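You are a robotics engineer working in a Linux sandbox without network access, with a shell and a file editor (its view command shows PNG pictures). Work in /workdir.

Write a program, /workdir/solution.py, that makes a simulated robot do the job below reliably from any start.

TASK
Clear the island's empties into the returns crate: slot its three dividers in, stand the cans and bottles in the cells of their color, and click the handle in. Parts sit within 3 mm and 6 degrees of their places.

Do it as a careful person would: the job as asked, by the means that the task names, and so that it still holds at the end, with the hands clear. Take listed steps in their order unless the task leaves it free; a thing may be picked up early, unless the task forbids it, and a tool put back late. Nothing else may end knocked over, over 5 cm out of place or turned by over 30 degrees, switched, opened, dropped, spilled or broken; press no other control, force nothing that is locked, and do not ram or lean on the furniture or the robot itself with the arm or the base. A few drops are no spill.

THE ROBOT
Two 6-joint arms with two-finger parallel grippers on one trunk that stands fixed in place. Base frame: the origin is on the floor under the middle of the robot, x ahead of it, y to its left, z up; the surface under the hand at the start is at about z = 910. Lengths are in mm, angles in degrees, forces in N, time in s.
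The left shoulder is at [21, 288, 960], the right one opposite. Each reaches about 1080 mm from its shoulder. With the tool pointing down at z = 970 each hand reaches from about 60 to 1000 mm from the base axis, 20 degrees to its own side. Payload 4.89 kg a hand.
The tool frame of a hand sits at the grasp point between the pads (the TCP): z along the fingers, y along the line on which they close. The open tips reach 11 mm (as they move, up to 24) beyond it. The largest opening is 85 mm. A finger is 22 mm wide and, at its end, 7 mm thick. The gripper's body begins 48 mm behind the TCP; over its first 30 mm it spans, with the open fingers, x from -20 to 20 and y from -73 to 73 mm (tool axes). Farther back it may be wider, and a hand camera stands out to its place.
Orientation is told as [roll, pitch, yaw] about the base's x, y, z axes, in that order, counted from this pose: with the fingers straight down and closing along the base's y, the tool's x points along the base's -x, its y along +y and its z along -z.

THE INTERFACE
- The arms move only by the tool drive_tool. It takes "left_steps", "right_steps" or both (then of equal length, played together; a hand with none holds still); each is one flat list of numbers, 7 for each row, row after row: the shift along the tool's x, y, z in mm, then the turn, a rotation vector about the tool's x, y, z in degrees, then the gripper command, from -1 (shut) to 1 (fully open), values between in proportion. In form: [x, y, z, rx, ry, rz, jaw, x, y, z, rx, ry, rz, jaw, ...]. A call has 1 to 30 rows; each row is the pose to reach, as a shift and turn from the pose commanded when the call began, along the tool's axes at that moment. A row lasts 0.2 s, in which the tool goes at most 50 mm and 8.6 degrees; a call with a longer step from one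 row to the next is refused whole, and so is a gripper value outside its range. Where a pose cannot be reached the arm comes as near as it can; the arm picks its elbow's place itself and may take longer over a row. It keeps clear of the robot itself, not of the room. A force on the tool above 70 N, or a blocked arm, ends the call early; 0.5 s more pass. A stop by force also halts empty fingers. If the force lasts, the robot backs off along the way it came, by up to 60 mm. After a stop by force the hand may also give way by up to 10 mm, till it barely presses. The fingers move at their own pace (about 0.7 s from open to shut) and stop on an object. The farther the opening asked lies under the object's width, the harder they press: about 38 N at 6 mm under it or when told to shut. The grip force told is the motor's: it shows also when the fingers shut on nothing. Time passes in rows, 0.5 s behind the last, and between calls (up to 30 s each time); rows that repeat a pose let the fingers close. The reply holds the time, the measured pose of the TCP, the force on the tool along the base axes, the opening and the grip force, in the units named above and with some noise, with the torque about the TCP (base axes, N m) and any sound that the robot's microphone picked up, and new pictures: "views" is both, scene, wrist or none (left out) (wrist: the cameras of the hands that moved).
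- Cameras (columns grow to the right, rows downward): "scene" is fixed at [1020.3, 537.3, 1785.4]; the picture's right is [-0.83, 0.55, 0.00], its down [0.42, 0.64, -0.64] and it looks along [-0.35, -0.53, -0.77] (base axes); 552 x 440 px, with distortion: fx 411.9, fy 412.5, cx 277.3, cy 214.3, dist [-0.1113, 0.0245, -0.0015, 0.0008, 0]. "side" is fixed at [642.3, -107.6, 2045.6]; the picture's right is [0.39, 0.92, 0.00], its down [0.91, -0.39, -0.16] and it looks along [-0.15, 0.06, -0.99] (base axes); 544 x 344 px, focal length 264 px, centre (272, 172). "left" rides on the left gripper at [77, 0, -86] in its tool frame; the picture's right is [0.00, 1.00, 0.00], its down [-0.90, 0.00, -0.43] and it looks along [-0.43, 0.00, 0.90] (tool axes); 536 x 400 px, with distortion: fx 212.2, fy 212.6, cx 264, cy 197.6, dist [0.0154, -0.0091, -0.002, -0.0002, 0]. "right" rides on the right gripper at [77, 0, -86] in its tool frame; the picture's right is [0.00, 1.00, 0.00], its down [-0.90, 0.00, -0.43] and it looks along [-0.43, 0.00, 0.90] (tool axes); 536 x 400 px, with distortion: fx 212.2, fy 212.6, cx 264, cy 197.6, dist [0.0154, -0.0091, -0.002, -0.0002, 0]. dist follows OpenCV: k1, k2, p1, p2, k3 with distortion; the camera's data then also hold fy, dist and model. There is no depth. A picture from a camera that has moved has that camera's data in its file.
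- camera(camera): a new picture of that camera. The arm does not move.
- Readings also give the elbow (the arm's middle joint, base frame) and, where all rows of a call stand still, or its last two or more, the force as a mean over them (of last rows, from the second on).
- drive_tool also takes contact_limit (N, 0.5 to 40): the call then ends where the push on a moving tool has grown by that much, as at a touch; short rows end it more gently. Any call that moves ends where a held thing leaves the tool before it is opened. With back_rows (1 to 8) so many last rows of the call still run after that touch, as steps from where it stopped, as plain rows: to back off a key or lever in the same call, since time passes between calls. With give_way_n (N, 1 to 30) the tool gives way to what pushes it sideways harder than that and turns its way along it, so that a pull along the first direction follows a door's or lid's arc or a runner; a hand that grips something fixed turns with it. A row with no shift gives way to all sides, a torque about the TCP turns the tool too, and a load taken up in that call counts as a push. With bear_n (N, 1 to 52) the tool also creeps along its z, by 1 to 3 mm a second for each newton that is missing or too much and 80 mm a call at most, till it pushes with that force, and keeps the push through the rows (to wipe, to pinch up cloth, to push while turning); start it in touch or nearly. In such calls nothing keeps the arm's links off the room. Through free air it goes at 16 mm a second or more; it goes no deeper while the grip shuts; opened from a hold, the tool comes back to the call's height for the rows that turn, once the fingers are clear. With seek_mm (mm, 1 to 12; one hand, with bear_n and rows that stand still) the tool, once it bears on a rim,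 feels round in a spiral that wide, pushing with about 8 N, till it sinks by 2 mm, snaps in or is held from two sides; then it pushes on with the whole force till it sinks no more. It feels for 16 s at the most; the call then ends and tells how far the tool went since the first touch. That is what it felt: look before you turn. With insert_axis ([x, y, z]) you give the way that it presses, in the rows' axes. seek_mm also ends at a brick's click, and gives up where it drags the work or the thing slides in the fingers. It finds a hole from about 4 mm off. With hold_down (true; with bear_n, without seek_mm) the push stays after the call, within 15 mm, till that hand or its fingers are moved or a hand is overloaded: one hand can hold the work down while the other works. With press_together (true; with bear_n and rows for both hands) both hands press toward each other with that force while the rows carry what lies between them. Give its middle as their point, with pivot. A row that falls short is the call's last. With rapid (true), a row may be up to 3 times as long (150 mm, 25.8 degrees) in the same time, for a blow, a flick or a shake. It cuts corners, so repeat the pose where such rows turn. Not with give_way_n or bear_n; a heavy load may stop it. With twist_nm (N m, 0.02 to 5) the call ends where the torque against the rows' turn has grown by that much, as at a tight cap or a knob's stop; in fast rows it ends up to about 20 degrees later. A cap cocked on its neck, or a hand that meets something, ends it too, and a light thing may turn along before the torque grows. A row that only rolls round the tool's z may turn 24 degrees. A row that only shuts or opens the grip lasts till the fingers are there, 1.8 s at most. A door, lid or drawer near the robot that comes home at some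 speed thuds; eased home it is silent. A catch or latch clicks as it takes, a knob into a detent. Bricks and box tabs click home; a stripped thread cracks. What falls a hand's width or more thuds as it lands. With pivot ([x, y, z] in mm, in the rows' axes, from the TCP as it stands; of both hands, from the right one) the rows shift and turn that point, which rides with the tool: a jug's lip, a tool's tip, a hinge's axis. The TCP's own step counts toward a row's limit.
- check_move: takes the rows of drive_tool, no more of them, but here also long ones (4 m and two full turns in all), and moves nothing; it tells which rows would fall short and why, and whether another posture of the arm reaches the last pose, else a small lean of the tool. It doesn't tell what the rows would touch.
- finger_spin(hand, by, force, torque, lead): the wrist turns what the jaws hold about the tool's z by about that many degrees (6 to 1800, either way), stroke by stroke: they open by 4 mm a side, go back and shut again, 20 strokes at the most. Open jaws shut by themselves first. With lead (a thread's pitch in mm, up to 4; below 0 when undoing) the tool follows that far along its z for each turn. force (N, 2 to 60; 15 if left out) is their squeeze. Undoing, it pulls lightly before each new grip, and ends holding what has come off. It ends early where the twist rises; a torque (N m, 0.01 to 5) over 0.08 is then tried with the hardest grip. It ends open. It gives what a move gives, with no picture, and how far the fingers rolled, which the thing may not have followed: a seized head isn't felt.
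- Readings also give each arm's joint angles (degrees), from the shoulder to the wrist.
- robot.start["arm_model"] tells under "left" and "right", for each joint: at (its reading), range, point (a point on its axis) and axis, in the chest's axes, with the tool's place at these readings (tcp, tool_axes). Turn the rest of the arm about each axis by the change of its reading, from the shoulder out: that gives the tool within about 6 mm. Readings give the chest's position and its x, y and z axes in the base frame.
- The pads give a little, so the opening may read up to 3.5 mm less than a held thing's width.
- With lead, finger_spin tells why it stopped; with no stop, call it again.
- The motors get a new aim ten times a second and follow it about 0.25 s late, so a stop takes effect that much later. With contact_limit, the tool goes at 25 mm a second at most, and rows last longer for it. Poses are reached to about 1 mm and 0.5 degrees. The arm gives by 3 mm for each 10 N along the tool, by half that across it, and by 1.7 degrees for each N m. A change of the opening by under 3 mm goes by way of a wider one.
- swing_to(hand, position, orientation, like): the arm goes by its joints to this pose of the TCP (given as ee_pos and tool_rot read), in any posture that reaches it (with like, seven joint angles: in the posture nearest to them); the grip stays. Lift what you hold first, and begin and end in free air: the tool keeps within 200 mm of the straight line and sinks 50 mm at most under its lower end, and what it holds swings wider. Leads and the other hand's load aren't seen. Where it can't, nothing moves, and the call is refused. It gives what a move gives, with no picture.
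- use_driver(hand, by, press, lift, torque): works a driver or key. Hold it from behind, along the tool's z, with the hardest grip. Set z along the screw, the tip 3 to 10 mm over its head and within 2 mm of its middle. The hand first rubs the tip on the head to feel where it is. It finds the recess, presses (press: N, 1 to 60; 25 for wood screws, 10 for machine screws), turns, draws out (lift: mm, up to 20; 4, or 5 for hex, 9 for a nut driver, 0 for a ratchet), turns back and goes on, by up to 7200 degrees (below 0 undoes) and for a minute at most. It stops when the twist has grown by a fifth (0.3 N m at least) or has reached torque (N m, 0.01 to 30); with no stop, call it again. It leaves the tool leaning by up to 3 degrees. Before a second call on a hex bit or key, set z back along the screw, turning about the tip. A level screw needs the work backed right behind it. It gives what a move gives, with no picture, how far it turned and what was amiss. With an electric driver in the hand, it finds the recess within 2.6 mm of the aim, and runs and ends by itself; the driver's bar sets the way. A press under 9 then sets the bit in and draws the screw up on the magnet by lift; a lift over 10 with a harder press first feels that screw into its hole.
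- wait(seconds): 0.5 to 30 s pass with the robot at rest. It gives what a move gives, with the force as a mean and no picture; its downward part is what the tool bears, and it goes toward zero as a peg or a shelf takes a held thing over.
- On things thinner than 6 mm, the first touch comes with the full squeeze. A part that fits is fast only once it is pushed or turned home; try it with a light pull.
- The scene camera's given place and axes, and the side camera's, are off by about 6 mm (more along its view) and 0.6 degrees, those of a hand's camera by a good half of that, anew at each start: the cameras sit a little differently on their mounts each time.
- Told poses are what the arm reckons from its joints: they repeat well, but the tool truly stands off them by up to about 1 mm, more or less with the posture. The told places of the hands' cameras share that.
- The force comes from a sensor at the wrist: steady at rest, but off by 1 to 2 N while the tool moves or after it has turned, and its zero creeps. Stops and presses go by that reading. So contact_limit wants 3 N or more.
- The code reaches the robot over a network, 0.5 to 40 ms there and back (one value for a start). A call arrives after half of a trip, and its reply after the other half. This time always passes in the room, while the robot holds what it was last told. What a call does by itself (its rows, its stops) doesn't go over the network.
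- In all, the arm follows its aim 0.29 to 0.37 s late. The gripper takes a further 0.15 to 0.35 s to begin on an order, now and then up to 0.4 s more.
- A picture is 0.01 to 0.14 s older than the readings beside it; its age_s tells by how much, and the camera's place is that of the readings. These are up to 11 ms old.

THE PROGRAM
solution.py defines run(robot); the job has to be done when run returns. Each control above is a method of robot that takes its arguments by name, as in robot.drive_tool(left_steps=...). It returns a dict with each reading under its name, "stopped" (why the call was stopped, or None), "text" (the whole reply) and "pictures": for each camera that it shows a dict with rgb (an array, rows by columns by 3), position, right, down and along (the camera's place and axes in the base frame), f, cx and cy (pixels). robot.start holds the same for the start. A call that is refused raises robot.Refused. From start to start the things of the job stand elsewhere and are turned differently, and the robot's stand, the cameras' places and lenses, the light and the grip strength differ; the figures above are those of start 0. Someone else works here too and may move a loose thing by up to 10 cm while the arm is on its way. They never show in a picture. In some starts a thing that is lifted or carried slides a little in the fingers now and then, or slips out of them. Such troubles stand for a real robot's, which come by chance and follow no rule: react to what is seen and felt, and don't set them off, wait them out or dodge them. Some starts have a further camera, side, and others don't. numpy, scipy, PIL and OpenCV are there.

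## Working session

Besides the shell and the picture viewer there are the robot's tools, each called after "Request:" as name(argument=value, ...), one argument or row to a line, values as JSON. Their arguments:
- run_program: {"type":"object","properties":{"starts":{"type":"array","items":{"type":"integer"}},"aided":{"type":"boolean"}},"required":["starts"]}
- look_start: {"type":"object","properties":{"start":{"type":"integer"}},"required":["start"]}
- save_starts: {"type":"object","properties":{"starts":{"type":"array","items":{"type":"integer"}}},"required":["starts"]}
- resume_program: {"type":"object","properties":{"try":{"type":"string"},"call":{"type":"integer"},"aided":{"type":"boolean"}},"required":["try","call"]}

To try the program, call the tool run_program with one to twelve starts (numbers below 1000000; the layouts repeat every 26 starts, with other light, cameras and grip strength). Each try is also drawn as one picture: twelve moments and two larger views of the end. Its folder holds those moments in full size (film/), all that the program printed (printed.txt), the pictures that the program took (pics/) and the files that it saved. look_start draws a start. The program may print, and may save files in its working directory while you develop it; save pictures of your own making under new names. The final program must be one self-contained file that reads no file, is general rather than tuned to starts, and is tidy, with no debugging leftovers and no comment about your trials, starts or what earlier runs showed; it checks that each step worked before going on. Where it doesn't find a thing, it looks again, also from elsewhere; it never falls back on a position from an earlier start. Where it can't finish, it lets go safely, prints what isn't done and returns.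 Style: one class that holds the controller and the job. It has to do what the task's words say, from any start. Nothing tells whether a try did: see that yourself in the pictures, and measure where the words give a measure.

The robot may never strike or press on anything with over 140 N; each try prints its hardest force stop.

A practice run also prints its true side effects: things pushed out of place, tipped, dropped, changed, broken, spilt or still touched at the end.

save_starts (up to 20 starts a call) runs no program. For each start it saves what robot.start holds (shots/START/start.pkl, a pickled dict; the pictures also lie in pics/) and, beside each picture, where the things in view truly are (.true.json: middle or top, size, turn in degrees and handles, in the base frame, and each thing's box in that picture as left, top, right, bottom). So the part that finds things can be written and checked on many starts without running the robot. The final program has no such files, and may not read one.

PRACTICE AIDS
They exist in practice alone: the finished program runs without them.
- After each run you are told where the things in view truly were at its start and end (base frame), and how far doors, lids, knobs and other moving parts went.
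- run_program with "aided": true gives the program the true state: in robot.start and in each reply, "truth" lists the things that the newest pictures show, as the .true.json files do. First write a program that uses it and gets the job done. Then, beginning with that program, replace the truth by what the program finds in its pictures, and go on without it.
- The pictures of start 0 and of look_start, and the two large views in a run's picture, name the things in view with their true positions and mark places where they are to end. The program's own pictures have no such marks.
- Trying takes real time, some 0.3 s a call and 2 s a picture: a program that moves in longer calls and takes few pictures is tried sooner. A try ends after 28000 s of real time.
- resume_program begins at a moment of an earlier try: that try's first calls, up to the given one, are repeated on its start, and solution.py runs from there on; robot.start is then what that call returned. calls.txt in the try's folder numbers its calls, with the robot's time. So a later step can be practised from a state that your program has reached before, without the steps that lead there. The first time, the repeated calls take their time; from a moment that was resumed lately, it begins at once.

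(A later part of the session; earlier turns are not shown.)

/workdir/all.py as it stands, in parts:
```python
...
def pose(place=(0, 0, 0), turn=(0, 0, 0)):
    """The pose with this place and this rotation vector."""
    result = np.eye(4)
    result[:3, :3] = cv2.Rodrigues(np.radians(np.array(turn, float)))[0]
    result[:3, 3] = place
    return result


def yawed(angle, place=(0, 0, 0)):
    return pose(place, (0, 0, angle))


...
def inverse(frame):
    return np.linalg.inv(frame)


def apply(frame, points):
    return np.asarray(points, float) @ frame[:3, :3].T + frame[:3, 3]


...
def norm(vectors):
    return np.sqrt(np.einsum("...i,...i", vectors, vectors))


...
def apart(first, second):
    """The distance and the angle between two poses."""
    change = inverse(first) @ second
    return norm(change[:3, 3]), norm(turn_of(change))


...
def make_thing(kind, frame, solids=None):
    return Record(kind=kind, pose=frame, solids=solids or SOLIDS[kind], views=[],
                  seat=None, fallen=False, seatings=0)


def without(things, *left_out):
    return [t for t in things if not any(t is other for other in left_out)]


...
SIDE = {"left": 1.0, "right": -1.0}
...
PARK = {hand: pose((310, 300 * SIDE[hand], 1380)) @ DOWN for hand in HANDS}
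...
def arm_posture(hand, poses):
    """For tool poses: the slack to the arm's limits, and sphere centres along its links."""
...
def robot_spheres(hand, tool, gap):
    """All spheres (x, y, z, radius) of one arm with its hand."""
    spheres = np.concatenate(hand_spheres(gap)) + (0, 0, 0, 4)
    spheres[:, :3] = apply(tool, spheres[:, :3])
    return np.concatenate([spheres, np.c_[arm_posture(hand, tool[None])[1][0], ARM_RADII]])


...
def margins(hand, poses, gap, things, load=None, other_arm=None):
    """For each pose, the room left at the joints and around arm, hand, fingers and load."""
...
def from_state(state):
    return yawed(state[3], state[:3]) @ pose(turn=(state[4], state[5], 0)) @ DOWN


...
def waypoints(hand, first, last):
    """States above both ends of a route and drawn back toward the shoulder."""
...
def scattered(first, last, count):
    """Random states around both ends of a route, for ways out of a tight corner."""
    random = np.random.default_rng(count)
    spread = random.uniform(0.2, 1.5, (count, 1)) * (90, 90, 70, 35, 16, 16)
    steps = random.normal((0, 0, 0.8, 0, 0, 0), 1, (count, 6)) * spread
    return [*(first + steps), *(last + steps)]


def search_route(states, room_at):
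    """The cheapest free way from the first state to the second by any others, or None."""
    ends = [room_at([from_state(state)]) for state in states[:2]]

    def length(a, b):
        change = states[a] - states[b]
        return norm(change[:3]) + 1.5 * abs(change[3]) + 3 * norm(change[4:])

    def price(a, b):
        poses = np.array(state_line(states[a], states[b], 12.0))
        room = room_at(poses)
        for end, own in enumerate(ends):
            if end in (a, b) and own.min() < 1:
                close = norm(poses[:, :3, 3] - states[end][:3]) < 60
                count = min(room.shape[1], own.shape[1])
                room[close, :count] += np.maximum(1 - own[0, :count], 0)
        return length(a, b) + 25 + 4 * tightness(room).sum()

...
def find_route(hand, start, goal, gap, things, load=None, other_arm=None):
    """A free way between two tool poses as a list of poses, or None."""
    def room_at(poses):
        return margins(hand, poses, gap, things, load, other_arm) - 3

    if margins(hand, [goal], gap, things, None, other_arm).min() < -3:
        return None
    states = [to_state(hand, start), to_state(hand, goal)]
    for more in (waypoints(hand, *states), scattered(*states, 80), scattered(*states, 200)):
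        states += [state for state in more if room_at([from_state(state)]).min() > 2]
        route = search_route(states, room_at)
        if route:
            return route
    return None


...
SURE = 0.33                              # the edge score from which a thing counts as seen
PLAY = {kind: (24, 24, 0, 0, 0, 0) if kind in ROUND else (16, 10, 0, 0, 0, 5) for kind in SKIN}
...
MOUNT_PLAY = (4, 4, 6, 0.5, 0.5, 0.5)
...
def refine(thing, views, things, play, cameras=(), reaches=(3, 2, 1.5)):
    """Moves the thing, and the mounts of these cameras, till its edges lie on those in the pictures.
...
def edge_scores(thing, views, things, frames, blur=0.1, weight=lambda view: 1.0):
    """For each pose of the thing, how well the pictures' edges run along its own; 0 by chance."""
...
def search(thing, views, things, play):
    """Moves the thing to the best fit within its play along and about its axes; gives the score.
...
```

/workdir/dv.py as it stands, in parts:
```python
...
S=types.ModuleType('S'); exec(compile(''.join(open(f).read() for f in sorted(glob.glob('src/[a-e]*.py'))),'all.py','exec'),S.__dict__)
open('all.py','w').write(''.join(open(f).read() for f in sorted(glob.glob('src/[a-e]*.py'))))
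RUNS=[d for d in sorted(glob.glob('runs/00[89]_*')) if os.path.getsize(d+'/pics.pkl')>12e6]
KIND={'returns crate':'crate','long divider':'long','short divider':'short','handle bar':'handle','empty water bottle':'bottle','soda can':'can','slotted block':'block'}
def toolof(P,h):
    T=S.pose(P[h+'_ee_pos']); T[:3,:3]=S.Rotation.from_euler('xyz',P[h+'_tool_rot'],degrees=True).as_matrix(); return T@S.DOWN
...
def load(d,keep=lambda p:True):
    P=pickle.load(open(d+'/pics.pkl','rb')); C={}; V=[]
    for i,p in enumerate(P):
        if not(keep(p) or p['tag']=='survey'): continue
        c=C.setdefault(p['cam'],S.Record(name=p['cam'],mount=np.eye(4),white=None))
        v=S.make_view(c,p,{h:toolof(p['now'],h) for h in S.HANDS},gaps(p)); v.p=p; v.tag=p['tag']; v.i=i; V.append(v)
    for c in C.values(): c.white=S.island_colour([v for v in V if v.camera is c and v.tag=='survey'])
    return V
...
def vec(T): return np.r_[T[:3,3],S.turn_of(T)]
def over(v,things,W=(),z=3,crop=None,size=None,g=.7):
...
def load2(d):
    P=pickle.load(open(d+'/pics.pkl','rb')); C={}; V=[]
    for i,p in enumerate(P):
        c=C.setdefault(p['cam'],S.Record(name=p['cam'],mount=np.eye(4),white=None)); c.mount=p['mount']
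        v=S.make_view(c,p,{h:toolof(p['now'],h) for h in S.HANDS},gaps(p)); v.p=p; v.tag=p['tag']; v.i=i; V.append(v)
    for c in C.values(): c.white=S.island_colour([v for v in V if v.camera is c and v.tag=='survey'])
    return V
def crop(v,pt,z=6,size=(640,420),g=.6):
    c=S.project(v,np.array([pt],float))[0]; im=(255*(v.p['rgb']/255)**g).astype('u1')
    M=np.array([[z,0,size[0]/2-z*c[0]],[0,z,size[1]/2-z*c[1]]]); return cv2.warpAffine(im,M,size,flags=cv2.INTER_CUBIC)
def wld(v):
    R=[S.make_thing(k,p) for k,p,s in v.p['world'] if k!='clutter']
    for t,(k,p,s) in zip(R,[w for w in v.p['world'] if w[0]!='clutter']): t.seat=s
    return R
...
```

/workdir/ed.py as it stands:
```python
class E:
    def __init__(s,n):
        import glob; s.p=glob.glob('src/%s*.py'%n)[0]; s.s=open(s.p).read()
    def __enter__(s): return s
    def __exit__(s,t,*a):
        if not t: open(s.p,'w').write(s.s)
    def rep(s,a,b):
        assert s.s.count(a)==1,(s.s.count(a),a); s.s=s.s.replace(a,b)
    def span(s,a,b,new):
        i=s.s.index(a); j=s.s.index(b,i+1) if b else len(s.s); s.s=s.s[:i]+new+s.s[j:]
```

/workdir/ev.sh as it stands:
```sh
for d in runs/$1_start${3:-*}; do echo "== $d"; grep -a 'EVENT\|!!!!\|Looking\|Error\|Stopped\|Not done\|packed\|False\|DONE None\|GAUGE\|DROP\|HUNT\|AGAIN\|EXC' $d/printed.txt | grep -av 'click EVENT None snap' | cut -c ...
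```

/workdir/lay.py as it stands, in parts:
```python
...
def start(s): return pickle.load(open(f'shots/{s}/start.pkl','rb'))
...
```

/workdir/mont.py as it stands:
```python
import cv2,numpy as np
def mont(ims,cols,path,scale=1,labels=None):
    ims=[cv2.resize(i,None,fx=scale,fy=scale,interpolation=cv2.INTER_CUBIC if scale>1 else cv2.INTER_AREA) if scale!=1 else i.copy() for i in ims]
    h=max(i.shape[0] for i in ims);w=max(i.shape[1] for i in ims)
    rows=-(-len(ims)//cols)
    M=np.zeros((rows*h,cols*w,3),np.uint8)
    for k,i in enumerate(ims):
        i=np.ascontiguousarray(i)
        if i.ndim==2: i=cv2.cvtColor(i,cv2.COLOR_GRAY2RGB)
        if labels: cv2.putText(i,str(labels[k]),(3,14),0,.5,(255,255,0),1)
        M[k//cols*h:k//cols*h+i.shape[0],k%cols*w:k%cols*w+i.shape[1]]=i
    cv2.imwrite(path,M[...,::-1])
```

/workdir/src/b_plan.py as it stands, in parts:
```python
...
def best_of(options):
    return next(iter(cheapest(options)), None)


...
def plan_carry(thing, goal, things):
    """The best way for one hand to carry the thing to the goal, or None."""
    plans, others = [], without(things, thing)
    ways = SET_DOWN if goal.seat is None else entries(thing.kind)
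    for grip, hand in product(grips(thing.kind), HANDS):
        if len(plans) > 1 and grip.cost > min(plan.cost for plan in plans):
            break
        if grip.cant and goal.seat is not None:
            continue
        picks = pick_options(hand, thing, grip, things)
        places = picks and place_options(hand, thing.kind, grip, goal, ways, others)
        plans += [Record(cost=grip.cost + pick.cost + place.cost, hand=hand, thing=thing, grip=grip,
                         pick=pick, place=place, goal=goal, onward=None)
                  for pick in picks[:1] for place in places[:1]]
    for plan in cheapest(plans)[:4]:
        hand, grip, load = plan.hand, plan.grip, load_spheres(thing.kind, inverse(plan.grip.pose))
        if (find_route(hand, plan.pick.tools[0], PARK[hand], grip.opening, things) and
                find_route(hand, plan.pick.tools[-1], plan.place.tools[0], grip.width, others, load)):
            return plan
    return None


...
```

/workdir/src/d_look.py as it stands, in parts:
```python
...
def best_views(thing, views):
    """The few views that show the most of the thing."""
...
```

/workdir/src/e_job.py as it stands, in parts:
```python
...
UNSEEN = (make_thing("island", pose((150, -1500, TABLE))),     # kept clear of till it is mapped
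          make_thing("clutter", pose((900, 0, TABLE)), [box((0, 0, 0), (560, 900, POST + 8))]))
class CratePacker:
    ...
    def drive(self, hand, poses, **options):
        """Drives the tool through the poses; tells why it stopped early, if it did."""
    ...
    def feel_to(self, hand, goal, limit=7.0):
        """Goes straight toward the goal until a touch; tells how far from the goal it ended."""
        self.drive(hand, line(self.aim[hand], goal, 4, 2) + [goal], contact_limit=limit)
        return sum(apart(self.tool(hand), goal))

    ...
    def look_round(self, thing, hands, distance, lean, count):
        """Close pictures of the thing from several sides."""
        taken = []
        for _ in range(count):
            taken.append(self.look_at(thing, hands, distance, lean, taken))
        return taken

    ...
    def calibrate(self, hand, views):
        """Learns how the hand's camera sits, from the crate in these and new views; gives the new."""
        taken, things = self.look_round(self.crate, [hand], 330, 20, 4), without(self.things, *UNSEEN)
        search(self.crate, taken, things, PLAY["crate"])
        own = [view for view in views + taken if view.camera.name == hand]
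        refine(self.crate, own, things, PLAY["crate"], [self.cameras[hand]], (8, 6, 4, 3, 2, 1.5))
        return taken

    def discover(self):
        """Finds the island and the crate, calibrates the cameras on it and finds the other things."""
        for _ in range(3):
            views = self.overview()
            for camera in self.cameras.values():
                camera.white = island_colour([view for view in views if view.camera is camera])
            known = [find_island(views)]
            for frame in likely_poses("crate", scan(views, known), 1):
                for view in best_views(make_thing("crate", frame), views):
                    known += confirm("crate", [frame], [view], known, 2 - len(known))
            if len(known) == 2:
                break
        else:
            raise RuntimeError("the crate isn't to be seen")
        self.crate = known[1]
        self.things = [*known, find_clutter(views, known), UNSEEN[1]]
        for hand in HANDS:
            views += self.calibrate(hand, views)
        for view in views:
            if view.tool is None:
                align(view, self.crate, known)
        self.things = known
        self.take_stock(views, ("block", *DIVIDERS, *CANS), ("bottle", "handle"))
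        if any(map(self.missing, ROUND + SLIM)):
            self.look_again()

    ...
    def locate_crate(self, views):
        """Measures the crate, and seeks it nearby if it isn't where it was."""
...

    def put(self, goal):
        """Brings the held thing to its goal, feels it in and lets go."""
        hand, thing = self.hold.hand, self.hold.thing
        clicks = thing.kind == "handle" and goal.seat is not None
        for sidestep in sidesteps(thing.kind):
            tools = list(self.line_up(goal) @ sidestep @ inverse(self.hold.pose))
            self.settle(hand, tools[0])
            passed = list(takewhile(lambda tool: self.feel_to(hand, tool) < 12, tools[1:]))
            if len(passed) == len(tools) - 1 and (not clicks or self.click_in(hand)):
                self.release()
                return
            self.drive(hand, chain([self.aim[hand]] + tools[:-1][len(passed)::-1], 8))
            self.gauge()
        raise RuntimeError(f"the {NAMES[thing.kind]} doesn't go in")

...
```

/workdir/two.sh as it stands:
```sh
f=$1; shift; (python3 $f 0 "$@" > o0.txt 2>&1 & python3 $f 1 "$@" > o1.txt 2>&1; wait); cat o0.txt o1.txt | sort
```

```bash
cd /workdir; grep -av '^$' runs/014_start107/printed.txt | tail -22 | cut -c1-200; cat runs/014_start107/calls.txt | cut -c1-200; sh ev.sh 014 8
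```

```text
Stopped: the right hand has no free way.
Stopped: the right hand has no free way.
Not done: long divider, short divider, green can, red can, bottle, handle.
END t 2.5 cpu 2 
1 2.5 s drive_tool
== runs/014_start100
t551    DONE None mis 3.2 bottle off [ 1.3 -0.2  0. ] 0.0 tilt 0/0
t738    l hover EVENT stopped in row 11 (left hand): the held thing left the tool; the commanded pose is now the None   err [-105.1 -224.3    9.9] at [ 598.5 -145.4 1106.9] F [-0.5, 0.6, 0.4
Looking again: the left hand didn't arrive: stopped in row 11 (left hand): the held thing left the tool; the commanded pose is now the measured one.
t739 AGAIN ()
t865    r hover EVENT stopped in row 8 (right hand): the held thing left the tool; the commanded pose is now the None   err [ -38.2 -340.9 -114.4] at [ 731.7 -294.8 1070.5] F [-0.3, -0.4, 0.
Looking again: the right hand didn't arrive: stopped in row 8 (right hand): the held thing left the tool; the commanded pose is now the measured one.
t866 AGAIN ()
t949 HUNT handle 3 ('handle off [0.5 0.5 0.2] -0.4 tilt 0/4 !!!!', array([ 815.6, -269.4,  942.8]), ['0.61 #80', '0.70 #81', '0.65 #82'])
== runs/014_start101
t58 cal left [-0.9  0.4  1.6] [-0.3  0.3  0.1] crate off [ 1.4 -3.7  0. ] -0.1 tilt 0/0 !!!! ['0.73 #8', '0.37 #9', '0.39 #10', '0.17 #11']
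t321    inspect True 0.74 #28 moved 4.9 green off [1.8 2.7 0. ] 0.0 tilt 0/0 !!!!
t325    near True 0.71 #29 moved 0.1 green off [1.9 2.8 0. ] 0.0 tilt 0/0 !!!!
t342    crate True 0.57 #30 moved 4.8 crate off [-0.1  4.6  0. ] -0.5 tilt 0/0 !!!! green off [ 3.   1.2 -0.4] 0.0 tilt 0/0 !!!!
t353    crate True 0.58 #31 moved 0.2 crate off [0.  4.5 0. ] -0.5 tilt 0/0 !!!! 
t366    crate True 0.19 #32 moved 0.2 crate off [-0.   4.7  0. ] -0.5 tilt 0/0 !!!! 
t366    DONE None mis 3.0 green off [-0.7  5.1  0. ] 0.0 tilt 0/0 !!!!
t370    inspect True 0.73 #33 moved 9.1 green off [-4.  -3.4  0. ] 0.0 tilt 0/0 !!!!
== runs/014_start102
The crate is packed.
== runs/014_start103
t157    crate True 0.72 #18 moved 0.5 crate off [-0.9 -0.   0. ] -0.0 tilt 0/0 long off [-1.  -0.3 -7.1] -0.2 tilt 0/0 !!!!
t170    r hover EVENT touch None   err [0.2 0.3 6.4] at [691.7  17.5 981.8] F [-0.1, -0.1, 2.2] gap 5.2 24.4
t282    crate True 0.69 #26 moved 0.6 crate off [-1.7  0.8  0. ] -0.4 tilt 0/0 short off [ -8.3  -3.1 -26.4] 0.3 tilt 11/10 !!!!
t285    r hover EVENT touch None   err [ 0.9  0.7 30.5] at [ 652.6  -26.8 1050.1] F [0.5, 0.3, 0.4] gap 5.2 24.3
t296    GAUGE [ -7.9   0.  -21.8] [-0.   0.4  0. ] short off [-0.  -2.9 -4.4] 0.0 tilt 15/20 !!!! #28
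t304    crate True 0.75 #29 moved 0.1 crate off [-1.5  1.6  0. ] -0.3 tilt 0/0 short off [ 0.5 -2.6 -4.7] -0.1 tilt 11/10 !!!!
t308    r hover EVENT touch None   err [-0.1  0.  13.7] at [ 655.   -26.6 1055.8] F [-0.6, 0.0, 1.2] gap 5.2 24.5
t320    GAUGE [ 1.8 -0.1 -1.9] [-0.3 -3.  -0.1] short off [-1.  -0.8 -0.8] 0.2 tilt 18/20 #31
== runs/014_start104
t366    near False -0.02 #33 moved 0.0 green off [-54.  20.   0.] 0.0 tilt 0/0 !!!!
Looking again: the green can isn't where it was.
t366 AGAIN ()
The crate is packed.
== runs/014_start105
t154    r hover EVENT touch None   err [ 0.5 -0.1 42.4] at [ 626.4  185.8 1017.8] F [0.1, -0.5, 1.7] gap 4.7 34.1
t169    GAUGE [ 1.7 -0.1 -1. ] [ 0.   1.5 -0. ] long off [-0.1  0.1  0.7] -0.2 tilt 21/21 #20
t189    r hover EVENT touch None   err [ 0.6 -0.3 40.6] at [ 626.3  190.6 1017. ] F [0.1, 0.3, 0.9] gap 4.7 34.5
t204    GAUGE [-0.5  0.   0.2] [ 0.   1.6 -0. ] long off [-0.   0.4  1. ] 0.3 tilt 21/21 #23
The crate is packed.
== runs/014_start106
t206    crate True 0.66 #22 moved 0.4 crate off [ 0.9 -0.1  0. ] 0.3 tilt 0/0 short off [-1.4  0.8 -3. ] 0.3 tilt 8/10 !!!!
t270    crate True 0.63 #26 moved 1.8 crate off [-0.2 -0.6  0. ] 0.4 tilt 0/0 short off [ 0.2  0.4 -4. ] -0.2 tilt 5/10 !!!!
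t614    r hover EVENT None snap   err [-0.3 -1.1  2.2] at [ 628.1  199.6 1138.5] F [-3.3, -2.7, 2.9] gap 12.1 24.8
The crate is packed.
== runs/014_start107
Stopped: the right hand has no free way.
Stopped: the right hand has no free way.
Not done: long divider, short divider, green can, red can, bottle, handle.
== runs/014_start108
t165    r hover EVENT touch None   err [-0.3  0.7 42.3] at [ 701.1  152.3 1017.7] F [-0.5, -0.6, 0.6] gap 4.9 29.2
t180    GAUGE [ 0.1  0.  -0.4] [ 0.  -1.8  0. ] long off [-0.4 -0.5  0.2] 0.3 tilt 23/23 #20
t199    r hover EVENT touch None   err [-0.9  0.7 41.5] at [ 701.   155.3 1017.2] F [-0.4, 0.0, 0.0] gap 4.9 29.3
t214    GAUGE [-0.1  0.  -4.8] [ 0.  -1.3  0.1] long off [ 0.4 -0.   0.4] -0.5 tilt 24/24 #23
The crate is packed.
== runs/014_start109
The crate is packed.
== runs/014_start19
t235 TAKE crate left tilt -30 x 5 cant 0 cost 88 seat False cpu 70
t460    GAUGE [-0.6  0.1 -0.1] [0.1 0.1 0. ] short off [ 0.7 -0.3  0.6] 0.5 tilt 22/23 #31
t501    crate True 0.66 #32 moved 1.0 crate off [0.3 0.3 0. ] 0.6 tilt 0/0 short off [-1.4  0.5 -3.3] -0.2 tilt 14/10 !!!!
t571    crate True 0.64 #36 moved 1.7 crate off [-0.1  0.3  0. ] -0.2 tilt 0/0 short off [ 1.9 -0.4 -3.2] -0.2 tilt 7/11 !!!!
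t580    r hover EVENT touch None   err [-2.8 -0.3 34.4] at [ 778.6  176.9 1008.8] F [-3.6, -1.1, 2.1] gap 4.8 23.7
t600    GAUGE [ 1.2  0.1 -1.4] [ 0.2 -1.9  0.3] short off [ 0.3  0.5 -0.1] -0.3 tilt 37/37 #38
Looking again: no hand has a free way.
t616 AGAIN ()
== runs/014_start48
t217    crate True 0.64 #22 moved 0.2 crate off [0.2 1.5 0. ] -0.4 tilt 0/0 short off [-1.1 -0.2 -2.9] -0.1 tilt 7/10 !!!!
t262    crate True 0.71 #26 moved 0.3 crate off [0.5 0.4 0. ] 0.3 tilt 0/0 short off [ -0.5  -0.3 -19.2] 0.2 tilt 10/10 !!!!
t272    r hover EVENT touch None   err [ 0.2 -0.8 18.9] at [752.   -1.3 994.3] F [0.1, 0.2, 1.5] gap 4.8 22.5
t288    GAUGE [ -2.8   0.2 -19.3] [ 0.  -0.1  0.1] short off [ 1.6  0.3 -0.4] -0.2 tilt 22/22 #28
t299    crate True 0.74 #29 moved 1.0 crate off [0.5 1.  0. ] 0.5 tilt 0/0 short off [ 3.1  0.  -2.9] 0.4 tilt 7/10 !!!!
t309    r hover EVENT touch None   err [ 0.5 -1.  22.2] at [ 751.1   -3.9 1016.8] F [-0.5, 0.5, -0.6] gap 4.8 22.3
t325    GAUGE [-4.1  0.2 12.2] [ 0.  13.9  0. ] short off [ 1.8 -0.5 -0.1] -0.2 tilt 20/20 #31
t841    crate True 0.25 #64 moved 4.1 crate off [4.9 1.2 0. ] -0.0 tilt 0/0 !!!! handle off [0.1 0.3 0.9] 0.3 tilt 6/6
```

```bash
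cd /workdir && grep -av '^$' runs/014_start101/printed.txt | head -24 | cut -c1-170; cat > m8.py <<'E'
from dv import *
V=load2('runs/014_start101'); U=[v for v in V if v.tag=='cal']
t=[t for t in U[0].p['truth'] if t['name']=='returns crate'][0]
ims=[]
for v in U:
    m=v.camera.mount; v.camera.mount=np.eye(4); c=S.make_thing('crate',S.yawed(t['yaw'],(*t['centre'][:2],910))); ims.append(over(v,[c],[],2,c.pose[:3,3]+(0,0,40),(400,330))); v.camera.mount=m
print(vec(wld(U[0])[1].pose),t)
cv2.imwrite('v/a.png',np.vstack([np.hstack(ims[:4]),np.hstack(ims[4:])])[...,::-1])
E
python3 m8.py
```

```text
t58 cal left [-0.9  0.4  1.6] [-0.3  0.3  0.1] crate off [ 1.4 -3.7  0. ] -0.1 tilt 0/0 !!!! ['0.73 #8', '0.37 #9', '0.39 #10', '0.17 #11']
t96 cal right [ 2.3 -3.3  6.7] [0.1 0.2 0. ] crate off [ 0.3 -0.4  0. ] 0.0 tilt 0/0 ['0.75 #12', '0.69 #13', '0.77 #14', '0.75 #15']
t96 stock isl(215,-460) cra(679,170) blo(737,-153) lon(693,-153) sho(726,-155) sho(761,-157) red(763,391) red(939,-98) gre(837,138) gre(380,-15) bot(558,-78) bot(553,-274
t128    inspect True 0.66 #16 moved 0.8 long off [0.4 0.1 0. ] -0.1 tilt 0/0
t128 TAKE long right tilt -10 x 1 cant 0 cost 14 seat 0 cpu 39
t138    near True 0.74 #17 moved 0.1 long off [0.5 0.1 0. ] -0.2 tilt 0/0
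t145    grip 4.7 20.4 True
t160    crate True 0.70 #18 moved 0.1 crate off [ 0.4 -0.3  0. ] 0.1 tilt 0/0 long off [ 0.1 -0.   0.1] -0.1 tilt 0/0
t185    crate True 0.70 #19 moved 2.5 crate off [0.9 0.1 0. ] -0.3 tilt 0/0 
t185    DONE 0 mis 0.0 long off [-0.1  0.1  0. ] -0.3 tilt 0/0
t198    inspect True 0.75 #20 moved 1.9 short off [ 0.9 -0.   0. ] -0.1 tilt 0/0
t209    inspect True 0.76 #21 moved 1.3 short off [ 0.4 -0.2  0. ] -0.2 tilt 0/0
t209 TAKE short right tilt -10 x 43 cant 0 cost 18 seat 1 cpu 61
t221    near True 0.71 #22 moved 0.4 short off [0.5 0.2 0. ] -0.2 tilt 0/0
t228    grip 4.7 20.1 True
t237    crate True 0.75 #23 moved 0.2 crate off [ 0.9 -0.1  0. ] -0.4 tilt 0/0 short off [0.1 0.4 0.1] -0.1 tilt 10/10
t256    crate True 0.71 #24 moved 1.9 crate off [ 1. -0.  0.] -0.0 tilt 0/0 
t256    DONE 1 mis 0.0 short off [-0.8 -0.6  0. ] -0.0 tilt 0/0
t256 TAKE short right tilt 0 x -42 cant 0 cost 13 seat 0 cpu 66
t272    near True 0.75 #25 moved 0.4 short off [0.7 0.3 0. ] -0.1 tilt 0/0
t278    grip 4.7 20.0 True
t288    crate True 0.69 #26 moved 0.2 crate off [1.  0.2 0. ] 0.1 tilt 0/0 short off [-0.5 -0.4  0.7] 0.4 tilt 10/10
t310    crate True 0.64 #27 moved 2.5 crate off [ 1.1 -0.   0. ] -0.4 tilt 0/0 
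t310    DONE 0 mis 0.0 short off [ 0.3 -1.5  0. ] 0.6 tilt 0/0
[673.02 168.02 910.     0.     0.    93.18] {'name': 'returns crate', 'centre': [680.0, 171.0, 1018.0], 'size': [248.0, 169.0, 217.0], 'yaw': 93.0, 'tilt': 0, 'foot_top_z': [910.0, 1127.0]}
```

View /workdir/v/a.png

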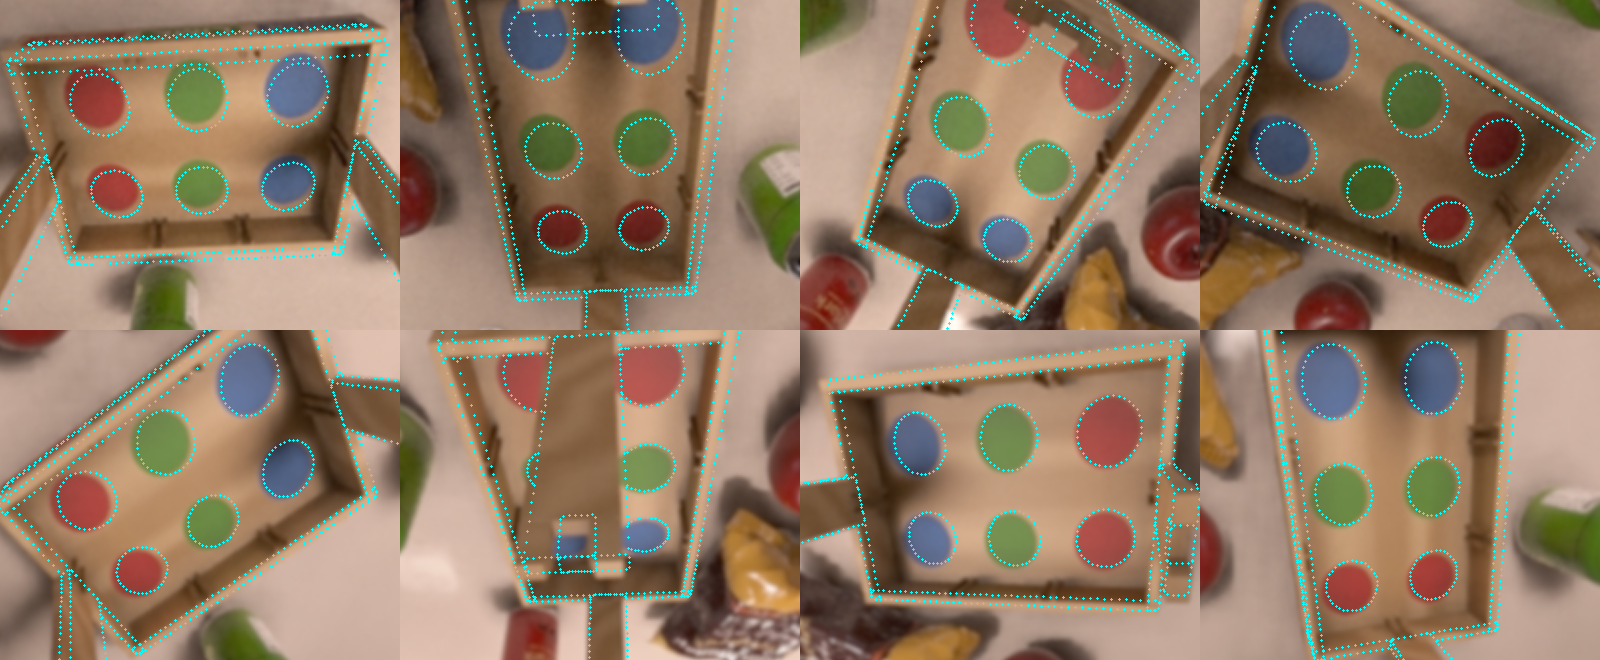

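Request:
save_starts(
  starts=[107],
)

```text
shots/107: start.pkl, pics/000_scene.true.json, pics/000_right.true.json, pics/000_left.true.json, pics/000_side.true.json
```

```bash
cd /workdir && python3 - <<'E'
import sys; sys.path.insert(0,'.')
from ed import E
with E('d_f') as e:
    e.rep('''    start, scales = thing.pose, np.array([play] + [MOUNT_PLAY] * len(cameras), float)
''','''    starts = np.array([thing.pose] + [camera.mount for camera in cameras])
    scales = np.array([play] + [MOUNT_PLAY] * len(cameras), float)
''')
    e.rep('''        changes = [pose(row[:3], row[3:]) for row in numbers.reshape(-1, 6) * scales]
        thing.pose = start @ changes[0]
        for camera, change in zip(cameras, changes[1:]):
            camera.mount = change
''','''        thing.pose, *mounts = starts @ [pose(row[:3], row[3:]) for row in numbers.reshape(-1, 6) * scales]
        for camera, mount in zip(cameras, mounts):
            camera.mount = mount
''')
with E('d_l') as e:
    e.rep('''def align(view''','''def fit_mount(views, crate, things):
    """Fits a hand camera's mount, and the crate, to its views; tells whether the best ones all agree."""
    camera, fits = views[0].camera, []
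    for x, y in product((0, -6, 6), repeat=2):
        camera.mount, fit = pose((x, y, 0)), make_thing("crate", crate.pose)
        search(fit, best_views(fit, views), without(things, crate), PLAY["crate"])
        refine(fit, views, without(things, crate), PLAY["crate"], [camera], (8, 6, 4, 3, 2, 1.5))
        scores = [edge_scores(fit, [view], without(things, crate), fit.pose[None])[0]
                  for view in best_views(fit, views)]
        fits.append(Record(cost=-min(scores), pose=fit.pose, mount=camera.mount))
        if min(scores) > 1.8 * SURE:
            break
    best = best_of(fits)
    crate.pose, camera.mount = best.pose, best.mount
    camera.n, camera.c = len(fits), best.cost
    return best.cost < -1.3 * SURE


def align(view''')
E
cat > m9.py <<'E'
from dv import *
rng=np.random.default_rng(int(sys.argv[1]))
for d in sorted(glob.glob('runs/01[24]_*'))[int(sys.argv[1])::2]:
    P=pickle.load(open(d+'/pics.pkl','rb'))
    if len(P)<16: continue
    pickle.dump(P[:16],open('/tmp/c%s.pkl'%sys.argv[1],'wb')); os.makedirs('/tmp/c'+sys.argv[1],exist_ok=True); os.replace('/tmp/c%s.pkl'%sys.argv[1],'/tmp/c%s/pics.pkl'%sys.argv[1]); del P
    V=load2('/tmp/c'+sys.argv[1]); o=''
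    for h in S.HANDS:
        U=[v for v in V if v.camera.name==h and v.tag in('survey','cal')]; W=wld(U[-1]); c=W[1]; W=W[:2]; p0=c.pose; C=U[0].camera
        t0=time.time(); ok=S.fit_mount(U,c,W); m=C.mount; p1=c.pose; o+=' | %d %.2f %.0fs'%(C.n,-C.c,time.time()-t0)
        D=S.pose(rng.normal(0,(3.5,3.5,5)),rng.normal(0,.4,3))
        for v in U: v.told=v.told@m@D
        c.pose=p0; ok=S.fit_mount(U,c,W); o+='  err %s: %d %.2f d%.1f'%(D[:3,3].round(),C.n,-C.c,S.apart(p1,c.pose)[0])
    print(d[5:].ljust(13),o,flush=True)
E
sh two.sh m9.py
cat > m10.py <<'E'
from dv import *
s=pickle.load(open('shots/107/start.pkl','rb')); print({k:s[k] for k in s if 'ee_pos' in k or 'rot' in k or 'joint' in k})
for h in S.HANDS:
    T=toolof(s,h); print(S.margins(h,[T],85,list(S.UNSEEN)))
P=np.array([[pickle.load(open(f,'rb'))[h+'_ee_pos'] for h in S.HANDS] for f in glob.glob('shots/*/start.pkl')]); print(P.min(0),P.max(0))
E
python3 m10.py
```

```text
012_start1     | 1 0.69 1s  err [ 0. -0.  3.]: 1 0.69 d0.0 | 1 0.68 1s  err [ 5.  3. -4.]: 1 0.68 d0.0
012_start10    | 1 0.73 1s  err [1. 3. 2.]: 1 0.73 d0.0 | 1 0.63 1s  err [-2.  2.  2.]: 1 0.63 d0.0
012_start13    | 1 0.74 1s  err [-8. -1. -6.]: 1 0.74 d0.0 | 1 0.68 1s  err [ 1.  4. -1.]: 1 0.68 d0.0
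012_start15    | 1 0.71 1s  err [-3. -1. -2.]: 1 0.71 d0.0 | 1 0.66 1s  err [-3. -1.  0.]: 1 0.66 d0.0
012_start16    | 1 0.73 1s  err [ 3.  0. -4.]: 1 0.73 d0.0 | 1 0.68 1s  err [-4. -1. -1.]: 1 0.68 d0.0
012_start19    | 4 0.59 4s  err [-9. -7. -1.]: 1 0.60 d0.0 | 1 0.68 1s  err [ 7. -4. -2.]: 4 0.62 d0.7
012_start2     | 1 0.72 1s  err [-2. -0.  4.]: 1 0.72 d0.0 | 1 0.71 1s  err [5. 3. 1.]: 2 0.71 d0.0
012_start22    | 1 0.72 1s  err [-2. -6.  1.]: 1 0.72 d0.0 | 1 0.70 1s  err [-0. -3. -0.]: 1 0.70 d0.0
012_start42    | 1 0.60 1s  err [6. 5. 2.]: 2 0.60 d0.0 | 1 0.69 1s  err [-5.  1.  2.]: 1 0.69 d0.0
012_start48    | 1 0.68 1s  err [2. 3. 2.]: 1 0.68 d0.0 | 1 0.68 1s  err [ 3. -4.  5.]: 1 0.68 d0.0
012_start68    | 1 0.73 1s  err [-2. -4.  9.]: 1 0.73 d0.0 | 1 0.68 1s  err [6. 5. 3.]: 2 0.69 d0.0
012_start8     | 1 0.71 1s  err [ 0.  1. -5.]: 1 0.71 d0.0 | 1 0.68 1s  err [ 1.  3. -8.]: 1 0.68 d0.0
014_start100   | 1 0.71 1s  err [ 4. -2.  9.]: 1 0.71 d0.0 | 1 0.70 1s  err [0. 7. 1.]: 1 0.70 d0.0
014_start101   | 3 0.69 3s  err [-3.  3.  1.]: 1 0.69 d0.0 | 1 0.69 1s  err [-0. -2.  4.]: 1 0.69 d0.0
014_start102   | 1 0.63 1s  err [-4.  2.  3.]: 1 0.63 d0.0 | 1 0.71 1s  err [-1.  6. -2.]: 1 0.71 d0.0
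014_start103   | 1 0.66 1s  err [ 3.  2. -3.]: 1 0.66 d0.0 | 1 0.74 1s  err [ 3.  1. -0.]: 1 0.74 d0.0
014_start104   | 1 0.70 1s  err [ 1. -2. -7.]: 1 0.70 d0.0 | 1 0.68 1s  err [-1. -4.  4.]: 1 0.68 d0.0
014_start105   | 1 0.72 1s  err [-0.  0. -7.]: 1 0.72 d0.0 | 1 0.68 1s  err [-0.  2.  6.]: 1 0.68 d0.0
014_start106   | 1 0.71 1s  err [-8.  1. -3.]: 1 0.71 d0.0 | 1 0.67 1s  err [ 2. -3.  7.]: 1 0.67 d0.0
014_start108   | 1 0.68 1s  err [3. 3. 0.]: 1 0.68 d0.0 | 1 0.67 1s  err [-5.  1. -3.]: 1 0.67 d0.0
014_start109   | 1 0.63 1s  err [ 6. -0. -3.]: 1 0.63 d0.0 | 1 0.72 1s  err [ 0.  0. -4.]: 1 0.72 d0.0
014_start19    | 1 0.60 1s  err [ 1.  5. -0.]: 1 0.59 d0.0 | 1 0.68 1s  err [-8.  4.  2.]: 1 0.67 d0.6
014_start48    | 1 0.69 1s  err [  5.  -5. -12.]: 3 0.67 d0.2 | 1 0.68 1s  err [-4.  2. -4.]: 1 0.68 d0.0
{'left_ee_pos': [466.0, 311.7, 1234.1], 'left_tool_rot': [0.0, -0.1, -0.1], 'left_joint angles': [-3.6, -11.1, 0.0, 86.4, 75.5, 90.0, -3.7], 'right_ee_pos': [395.8, -577.2, 1250.5], 'right_tool_rot': [0.0, 0.0, 0.0], 'right_joint angles': [-46.3, -17.2, 0.0, 88.4, 71.2, 90.0, -46.2]}
[[216.28 501.71 215.98 275.14  22.08  60.    60.  ]]
[[225.54 374.18 180.77 279.02 -15.5   60.    60.  ]]
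[[ 354.6   48.4 1154. ]
 [ 355.  -577.2 1174.7]] [[ 593.5  360.8 1282.7]
 [ 584.3  -28.4 1278. ]]
```

```bash
cd /workdir && for s in 105 108; do grep -a -A14 'TAKE long' runs/014_start$s/printed.txt | grep -a 'crate\|EVENT' | cut -c1-170; done; cat > m8.py <<'E'
from dv import *
ims=[]
for n in (105,108):
    V=load2('runs/014_start%d'%n); last=None
    for v in V[16:27]:
        if v.tag in('hover','done'):
            W=wld(v); c=W[1]; S.search(c,[v],W,(10,10,0,0,0,3))
            if last is not None: print(n,v.i,v.tag,vec(S.inverse(last)@c.pose))
            last=c.pose
            if v.tag=='done': ims+= [crop(v,S.apply(c.pose,(s*112,0,45)),8,(400,360)) for s in(-1,1)]
    for v in V[8:10]+V[12:14]:
        c=wld(V[16])[1]; e=max((S.apply(c.pose,(s*112,0,40)) for s in(-1,1)),key=lambda p:S.norm(p-v.told[:3,3])); ims.append(crop(v,e,10,(400,360)))
cv2.imwrite('v/a.png',np.vstack([np.hstack(ims[i:i+4]) for i in (0,4,8)])[...,::-1])
E
python3 m8.py
```

```text
t143    crate True 0.66 #18 moved 0.7 crate off [-0.5  0.9  0. ] 0.5 tilt 0/0 long off [ 1.1 -0.1 -0.4] 0.2 tilt 0/0
t154    r hover EVENT touch None   err [ 0.5 -0.1 42.4] at [ 626.4  185.8 1017.8] F [0.1, -0.5, 1.7] gap 4.7 34.1
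t179    crate True 0.67 #21 moved 2.7 crate off [-0.1  1.8  0. ] 0.1 tilt 0/0 long off [-1.4 -0.7  1.3] 0.1 tilt 1/1
t189    r hover EVENT touch None   err [ 0.6 -0.3 40.6] at [ 626.3  190.6 1017. ] F [0.1, 0.3, 0.9] gap 4.7 34.5
t214    crate True 0.67 #24 moved 4.2 crate off [-0.4  0.8  0. ] 0.6 tilt 0/0 long off [-0.3 -0.5  1.2] 0.0 tilt 1/0
t238    crate True 0.71 #25 moved 3.8 crate off [-0.   1.6  0. ] 0.0 tilt 0/0 
t155    crate True 0.68 #18 moved 0.1 crate off [-1.3  0.3  0. ] 0.0 tilt 0/0 long off [ 0.8 -0.3 -0.2] 0.1 tilt 1/0
t165    r hover EVENT touch None   err [-0.3  0.7 42.3] at [ 701.1  152.3 1017.7] F [-0.5, -0.6, 0.6] gap 4.9 29.2
t189    crate True 0.68 #21 moved 3.8 crate off [-1.  -0.1  0. ] 0.4 tilt 0/0 long off [ 0.4 -1.   0.2] 0.2 tilt 0/1
t199    r hover EVENT touch None   err [-0.9  0.7 41.5] at [ 701.   155.3 1017.2] F [-0.4, 0.0, 0.0] gap 4.9 29.3
t223    crate True 0.68 #24 moved 3.1 crate off [-1.1  0.4  0. ] -0.3 tilt 0/0 long off [ 0.3 -0.2 -0.2] 0.3 tilt 0/0
t247    crate True 0.70 #25 moved 2.8 crate off [-0.9 -0.4  0. ] -0.3 tilt 0/0 
105 21 hover [2.65 0.01 0.   0.   0.   0.38]
105 24 hover [ 4.19 -0.21  0.    0.    0.    0.5 ]
105 25 done [ 3.66 -1.    0.    0.    0.    0.56]
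108 21 hover [ 3.8  -0.47  0.    0.    0.    0.63]
108 24 hover [ 3.07 -0.41  0.    0.    0.    0.64]
108 25 done [ 2.81 -0.22  0.    0.    0.    0.06]
```

View /workdir/v/a.png

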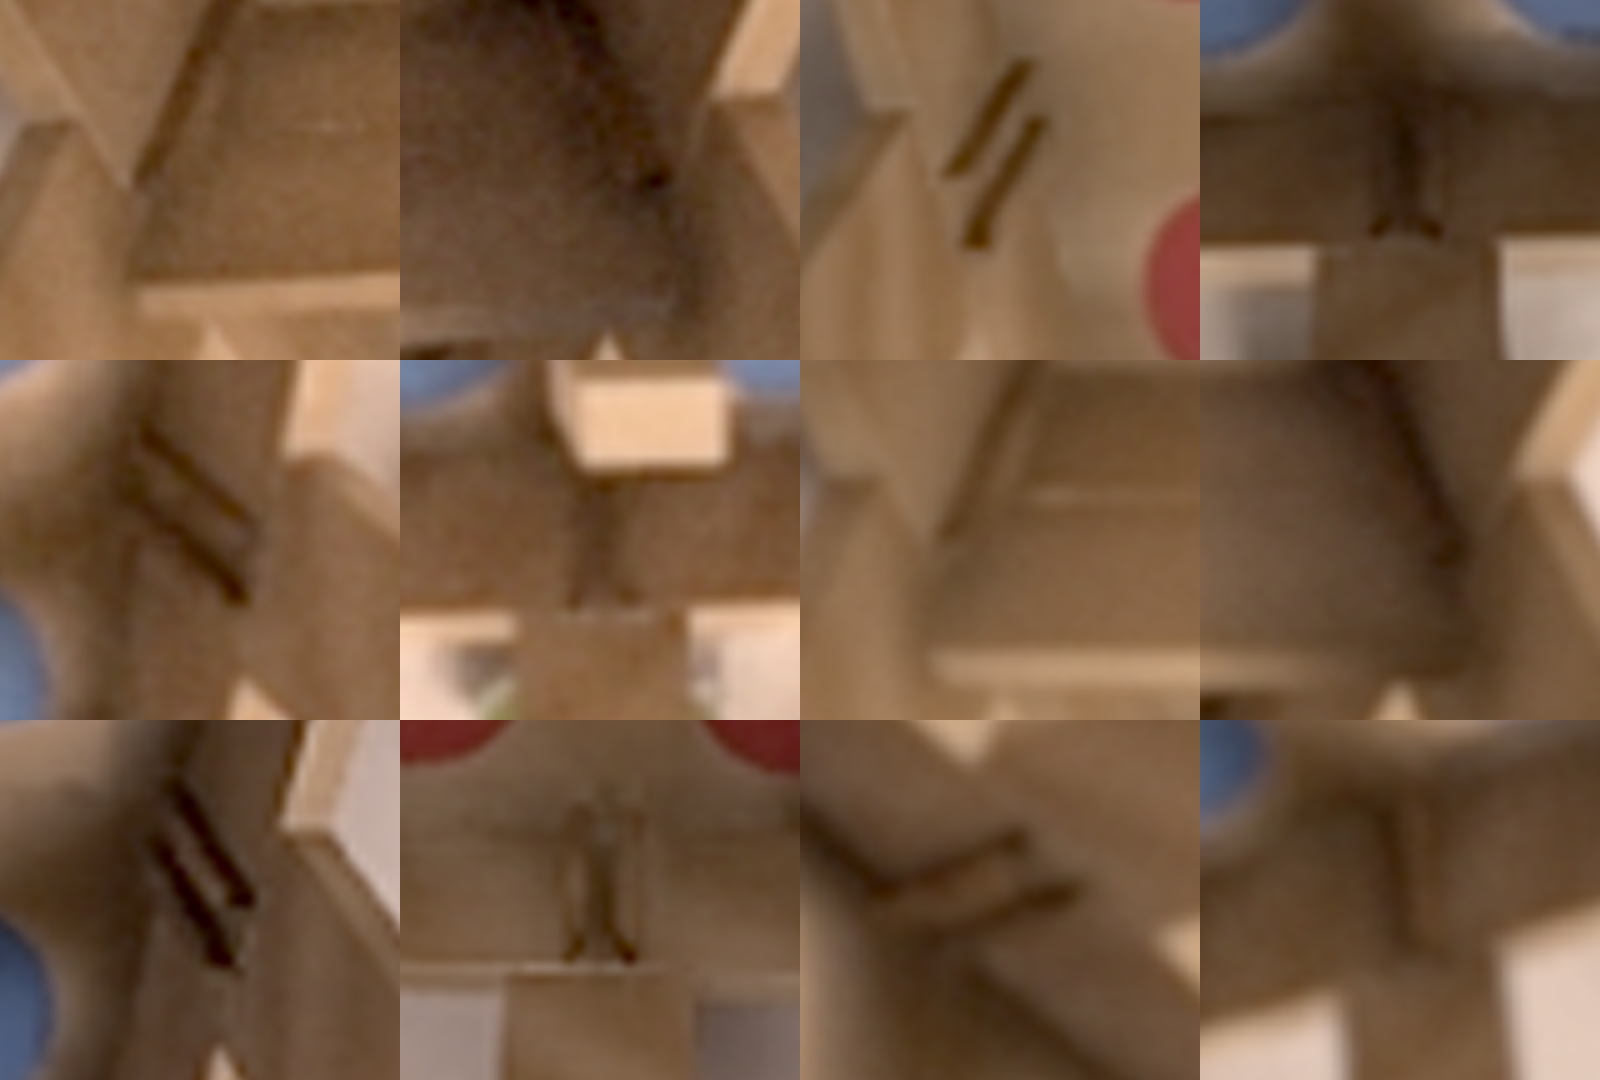

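```bash
cd /workdir && ls runs/014_start19 runs/014_start19/film | head -40 | tr '\n' ' '; ls runs/014_start19/pics | tail -4; python3 - <<'E'
import sys; sys.path.insert(0,'.')
from ed import E
with E('a') as e:
    e.span('''        for end, own in enumerate(ends):''','''        return length(a, b) + 25''','''        for end, own in enumerate(ends):  # near an end, it may be as tight as it is there
            if end in (a, b) and own.min() < 1:
                close = norm(poses[:, :3, 3] - states[end][:3]) < (60 if end else escape)
                count = min(room.shape[1], own.shape[1])
                room[close, :count] += np.maximum(1 - own[0, :count], 0)
''')
    e.rep('def search_route(states, room_at):','def search_route(states, room_at, escape):')
    e.span('''    for more in (waypoints''','''    return None''','''    for more, escape in ((waypoints(hand, *states), 60), (scattered(*states, 80), 60),
                         (scattered(*states, 200), 60), ([], 350)):
        states += [state for state in more if room_at([from_state(state)]).min() > 2]
        if route := search_route(states, room_at, escape):
            return route
''')
with E('d_l') as e:
    e.rep('''        if min(scores) > 1.8 * SURE:
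            break
''','')
    e.rep('''    camera.n, camera.c = len(fits), best.cost
''','')
with E('e') as e:
    e.span('''        taken, things = self.look_round(self.crate''','''    def discover''','''        own, taken = [view for view in views if view.camera.name == hand], []
        for lean in (20, 35):
            taken += self.look_round(self.crate, [hand], 330, lean, 4)
            if fit_mount(own + taken[-4:], self.crate, without(self.things, *UNSEEN)):
                return taken
            own = []
            self.locate_crate(taken)
        raise RuntimeError(f"the {hand} camera's pictures of the crate don't agree")

''')
    e.rep('''    def put(self, goal):''','''    def ease_to(self, hand, goal):
        """Feels the held thing on, joggling it where it catches; tells whether it came close."""
        before, left = np.inf, self.feel_to(hand, goal)
        while 12 < left < before - 0.5:
            self.drive(hand, [self.aim[hand] @ pose((0, y, 0)) for y in (1, 2, 2, 0, -2, -2, -1, 0)])
            before, left = left, self.feel_to(hand, goal)
        return left <= 12

    def put(self, goal):''')
    e.rep('takewhile(lambda tool: self.feel_to(hand, tool) < 12, tools[1:])','takewhile(partial(self.ease_to, hand), tools[1:])')
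E
cat > m10.py <<'E'
from dv import *
s=pickle.load(open('shots/107/start.pkl','rb')); t0=time.time()
r=S.find_route('right',toolof(s,'right'),S.PARK['right'],85,list(S.UNSEEN)); print(len(r),time.time()-t0,np.array(r)[::3,:3,3].round())
# random starts
rng=np.random.default_rng(0); bad=0
for i in range(300):
    T={}
    for h in S.HANDS:
        a=np.radians(rng.uniform(3,62)); r=rng.uniform(360,720); T[h]=S.pose((r*np.cos(a),S.SIDE[h]*r*np.sin(a),rng.uniform(1120,1300)))@S.DOWN
    if S.apart(*T.values())[0]<200 or min(S.arm_posture(h,T[h][None])[0].min() for h in S.HANDS)<0: continue
    a=S.find_route('left',T['left'],S.PARK['left'],85,list(S.UNSEEN),None,S.robot_spheres('right',T['right'],85))
    b=S.find_route('right',T['right'],S.PARK['right'],85,list(S.UNSEEN))
    if not(a and b): print(T['left'][:3,3],T['right'][:3,3],bool(a),bool(b))
P=np.array([[pickle.load(open(f,'rb'))[h+'_ee_pos'] for h in S.HANDS] for f in glob.glob('shots/*/start.pkl')])
print([np.sort(S.arm_posture(h,np.array([S.pose(p)@S.DOWN for p in P[:,k]]))[0].min(1))[:4] for k,h in enumerate(S.HANDS)],np.sort(S.norm(P[:,0]-P[:,1]))[:4])
E
python3 m10.py
```

```text
runs/014_start19: calls.txt film film.png pics pics.pkl printed.txt solution.py  runs/014_start19/film: 00_0s.png 01_34s.png 02_73s.png 03_156s.png 04_229s.png 05_320s.png 06_511s.png 07_700s.png 08_912s.png 09_1071s.png 10_1207s.png 11_1391s.png 502_left.json
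502_left.png
505_left.json
505_left.png
19 0.7149872779846191 [[ 387. -550. 1266.]
 [ 359. -469. 1312.]
 [ 331. -388. 1358.]
 [ 304. -306. 1405.]
 [ 305. -305. 1399.]
 [ 308. -302. 1389.]
 [ 310. -300. 1380.]]
[array([174.74, 175.06, 176.64, 178.33]), array([168.59, 175.86, 176.7 , 180.77])] [319.46 336.97 352.23 354.41]
```

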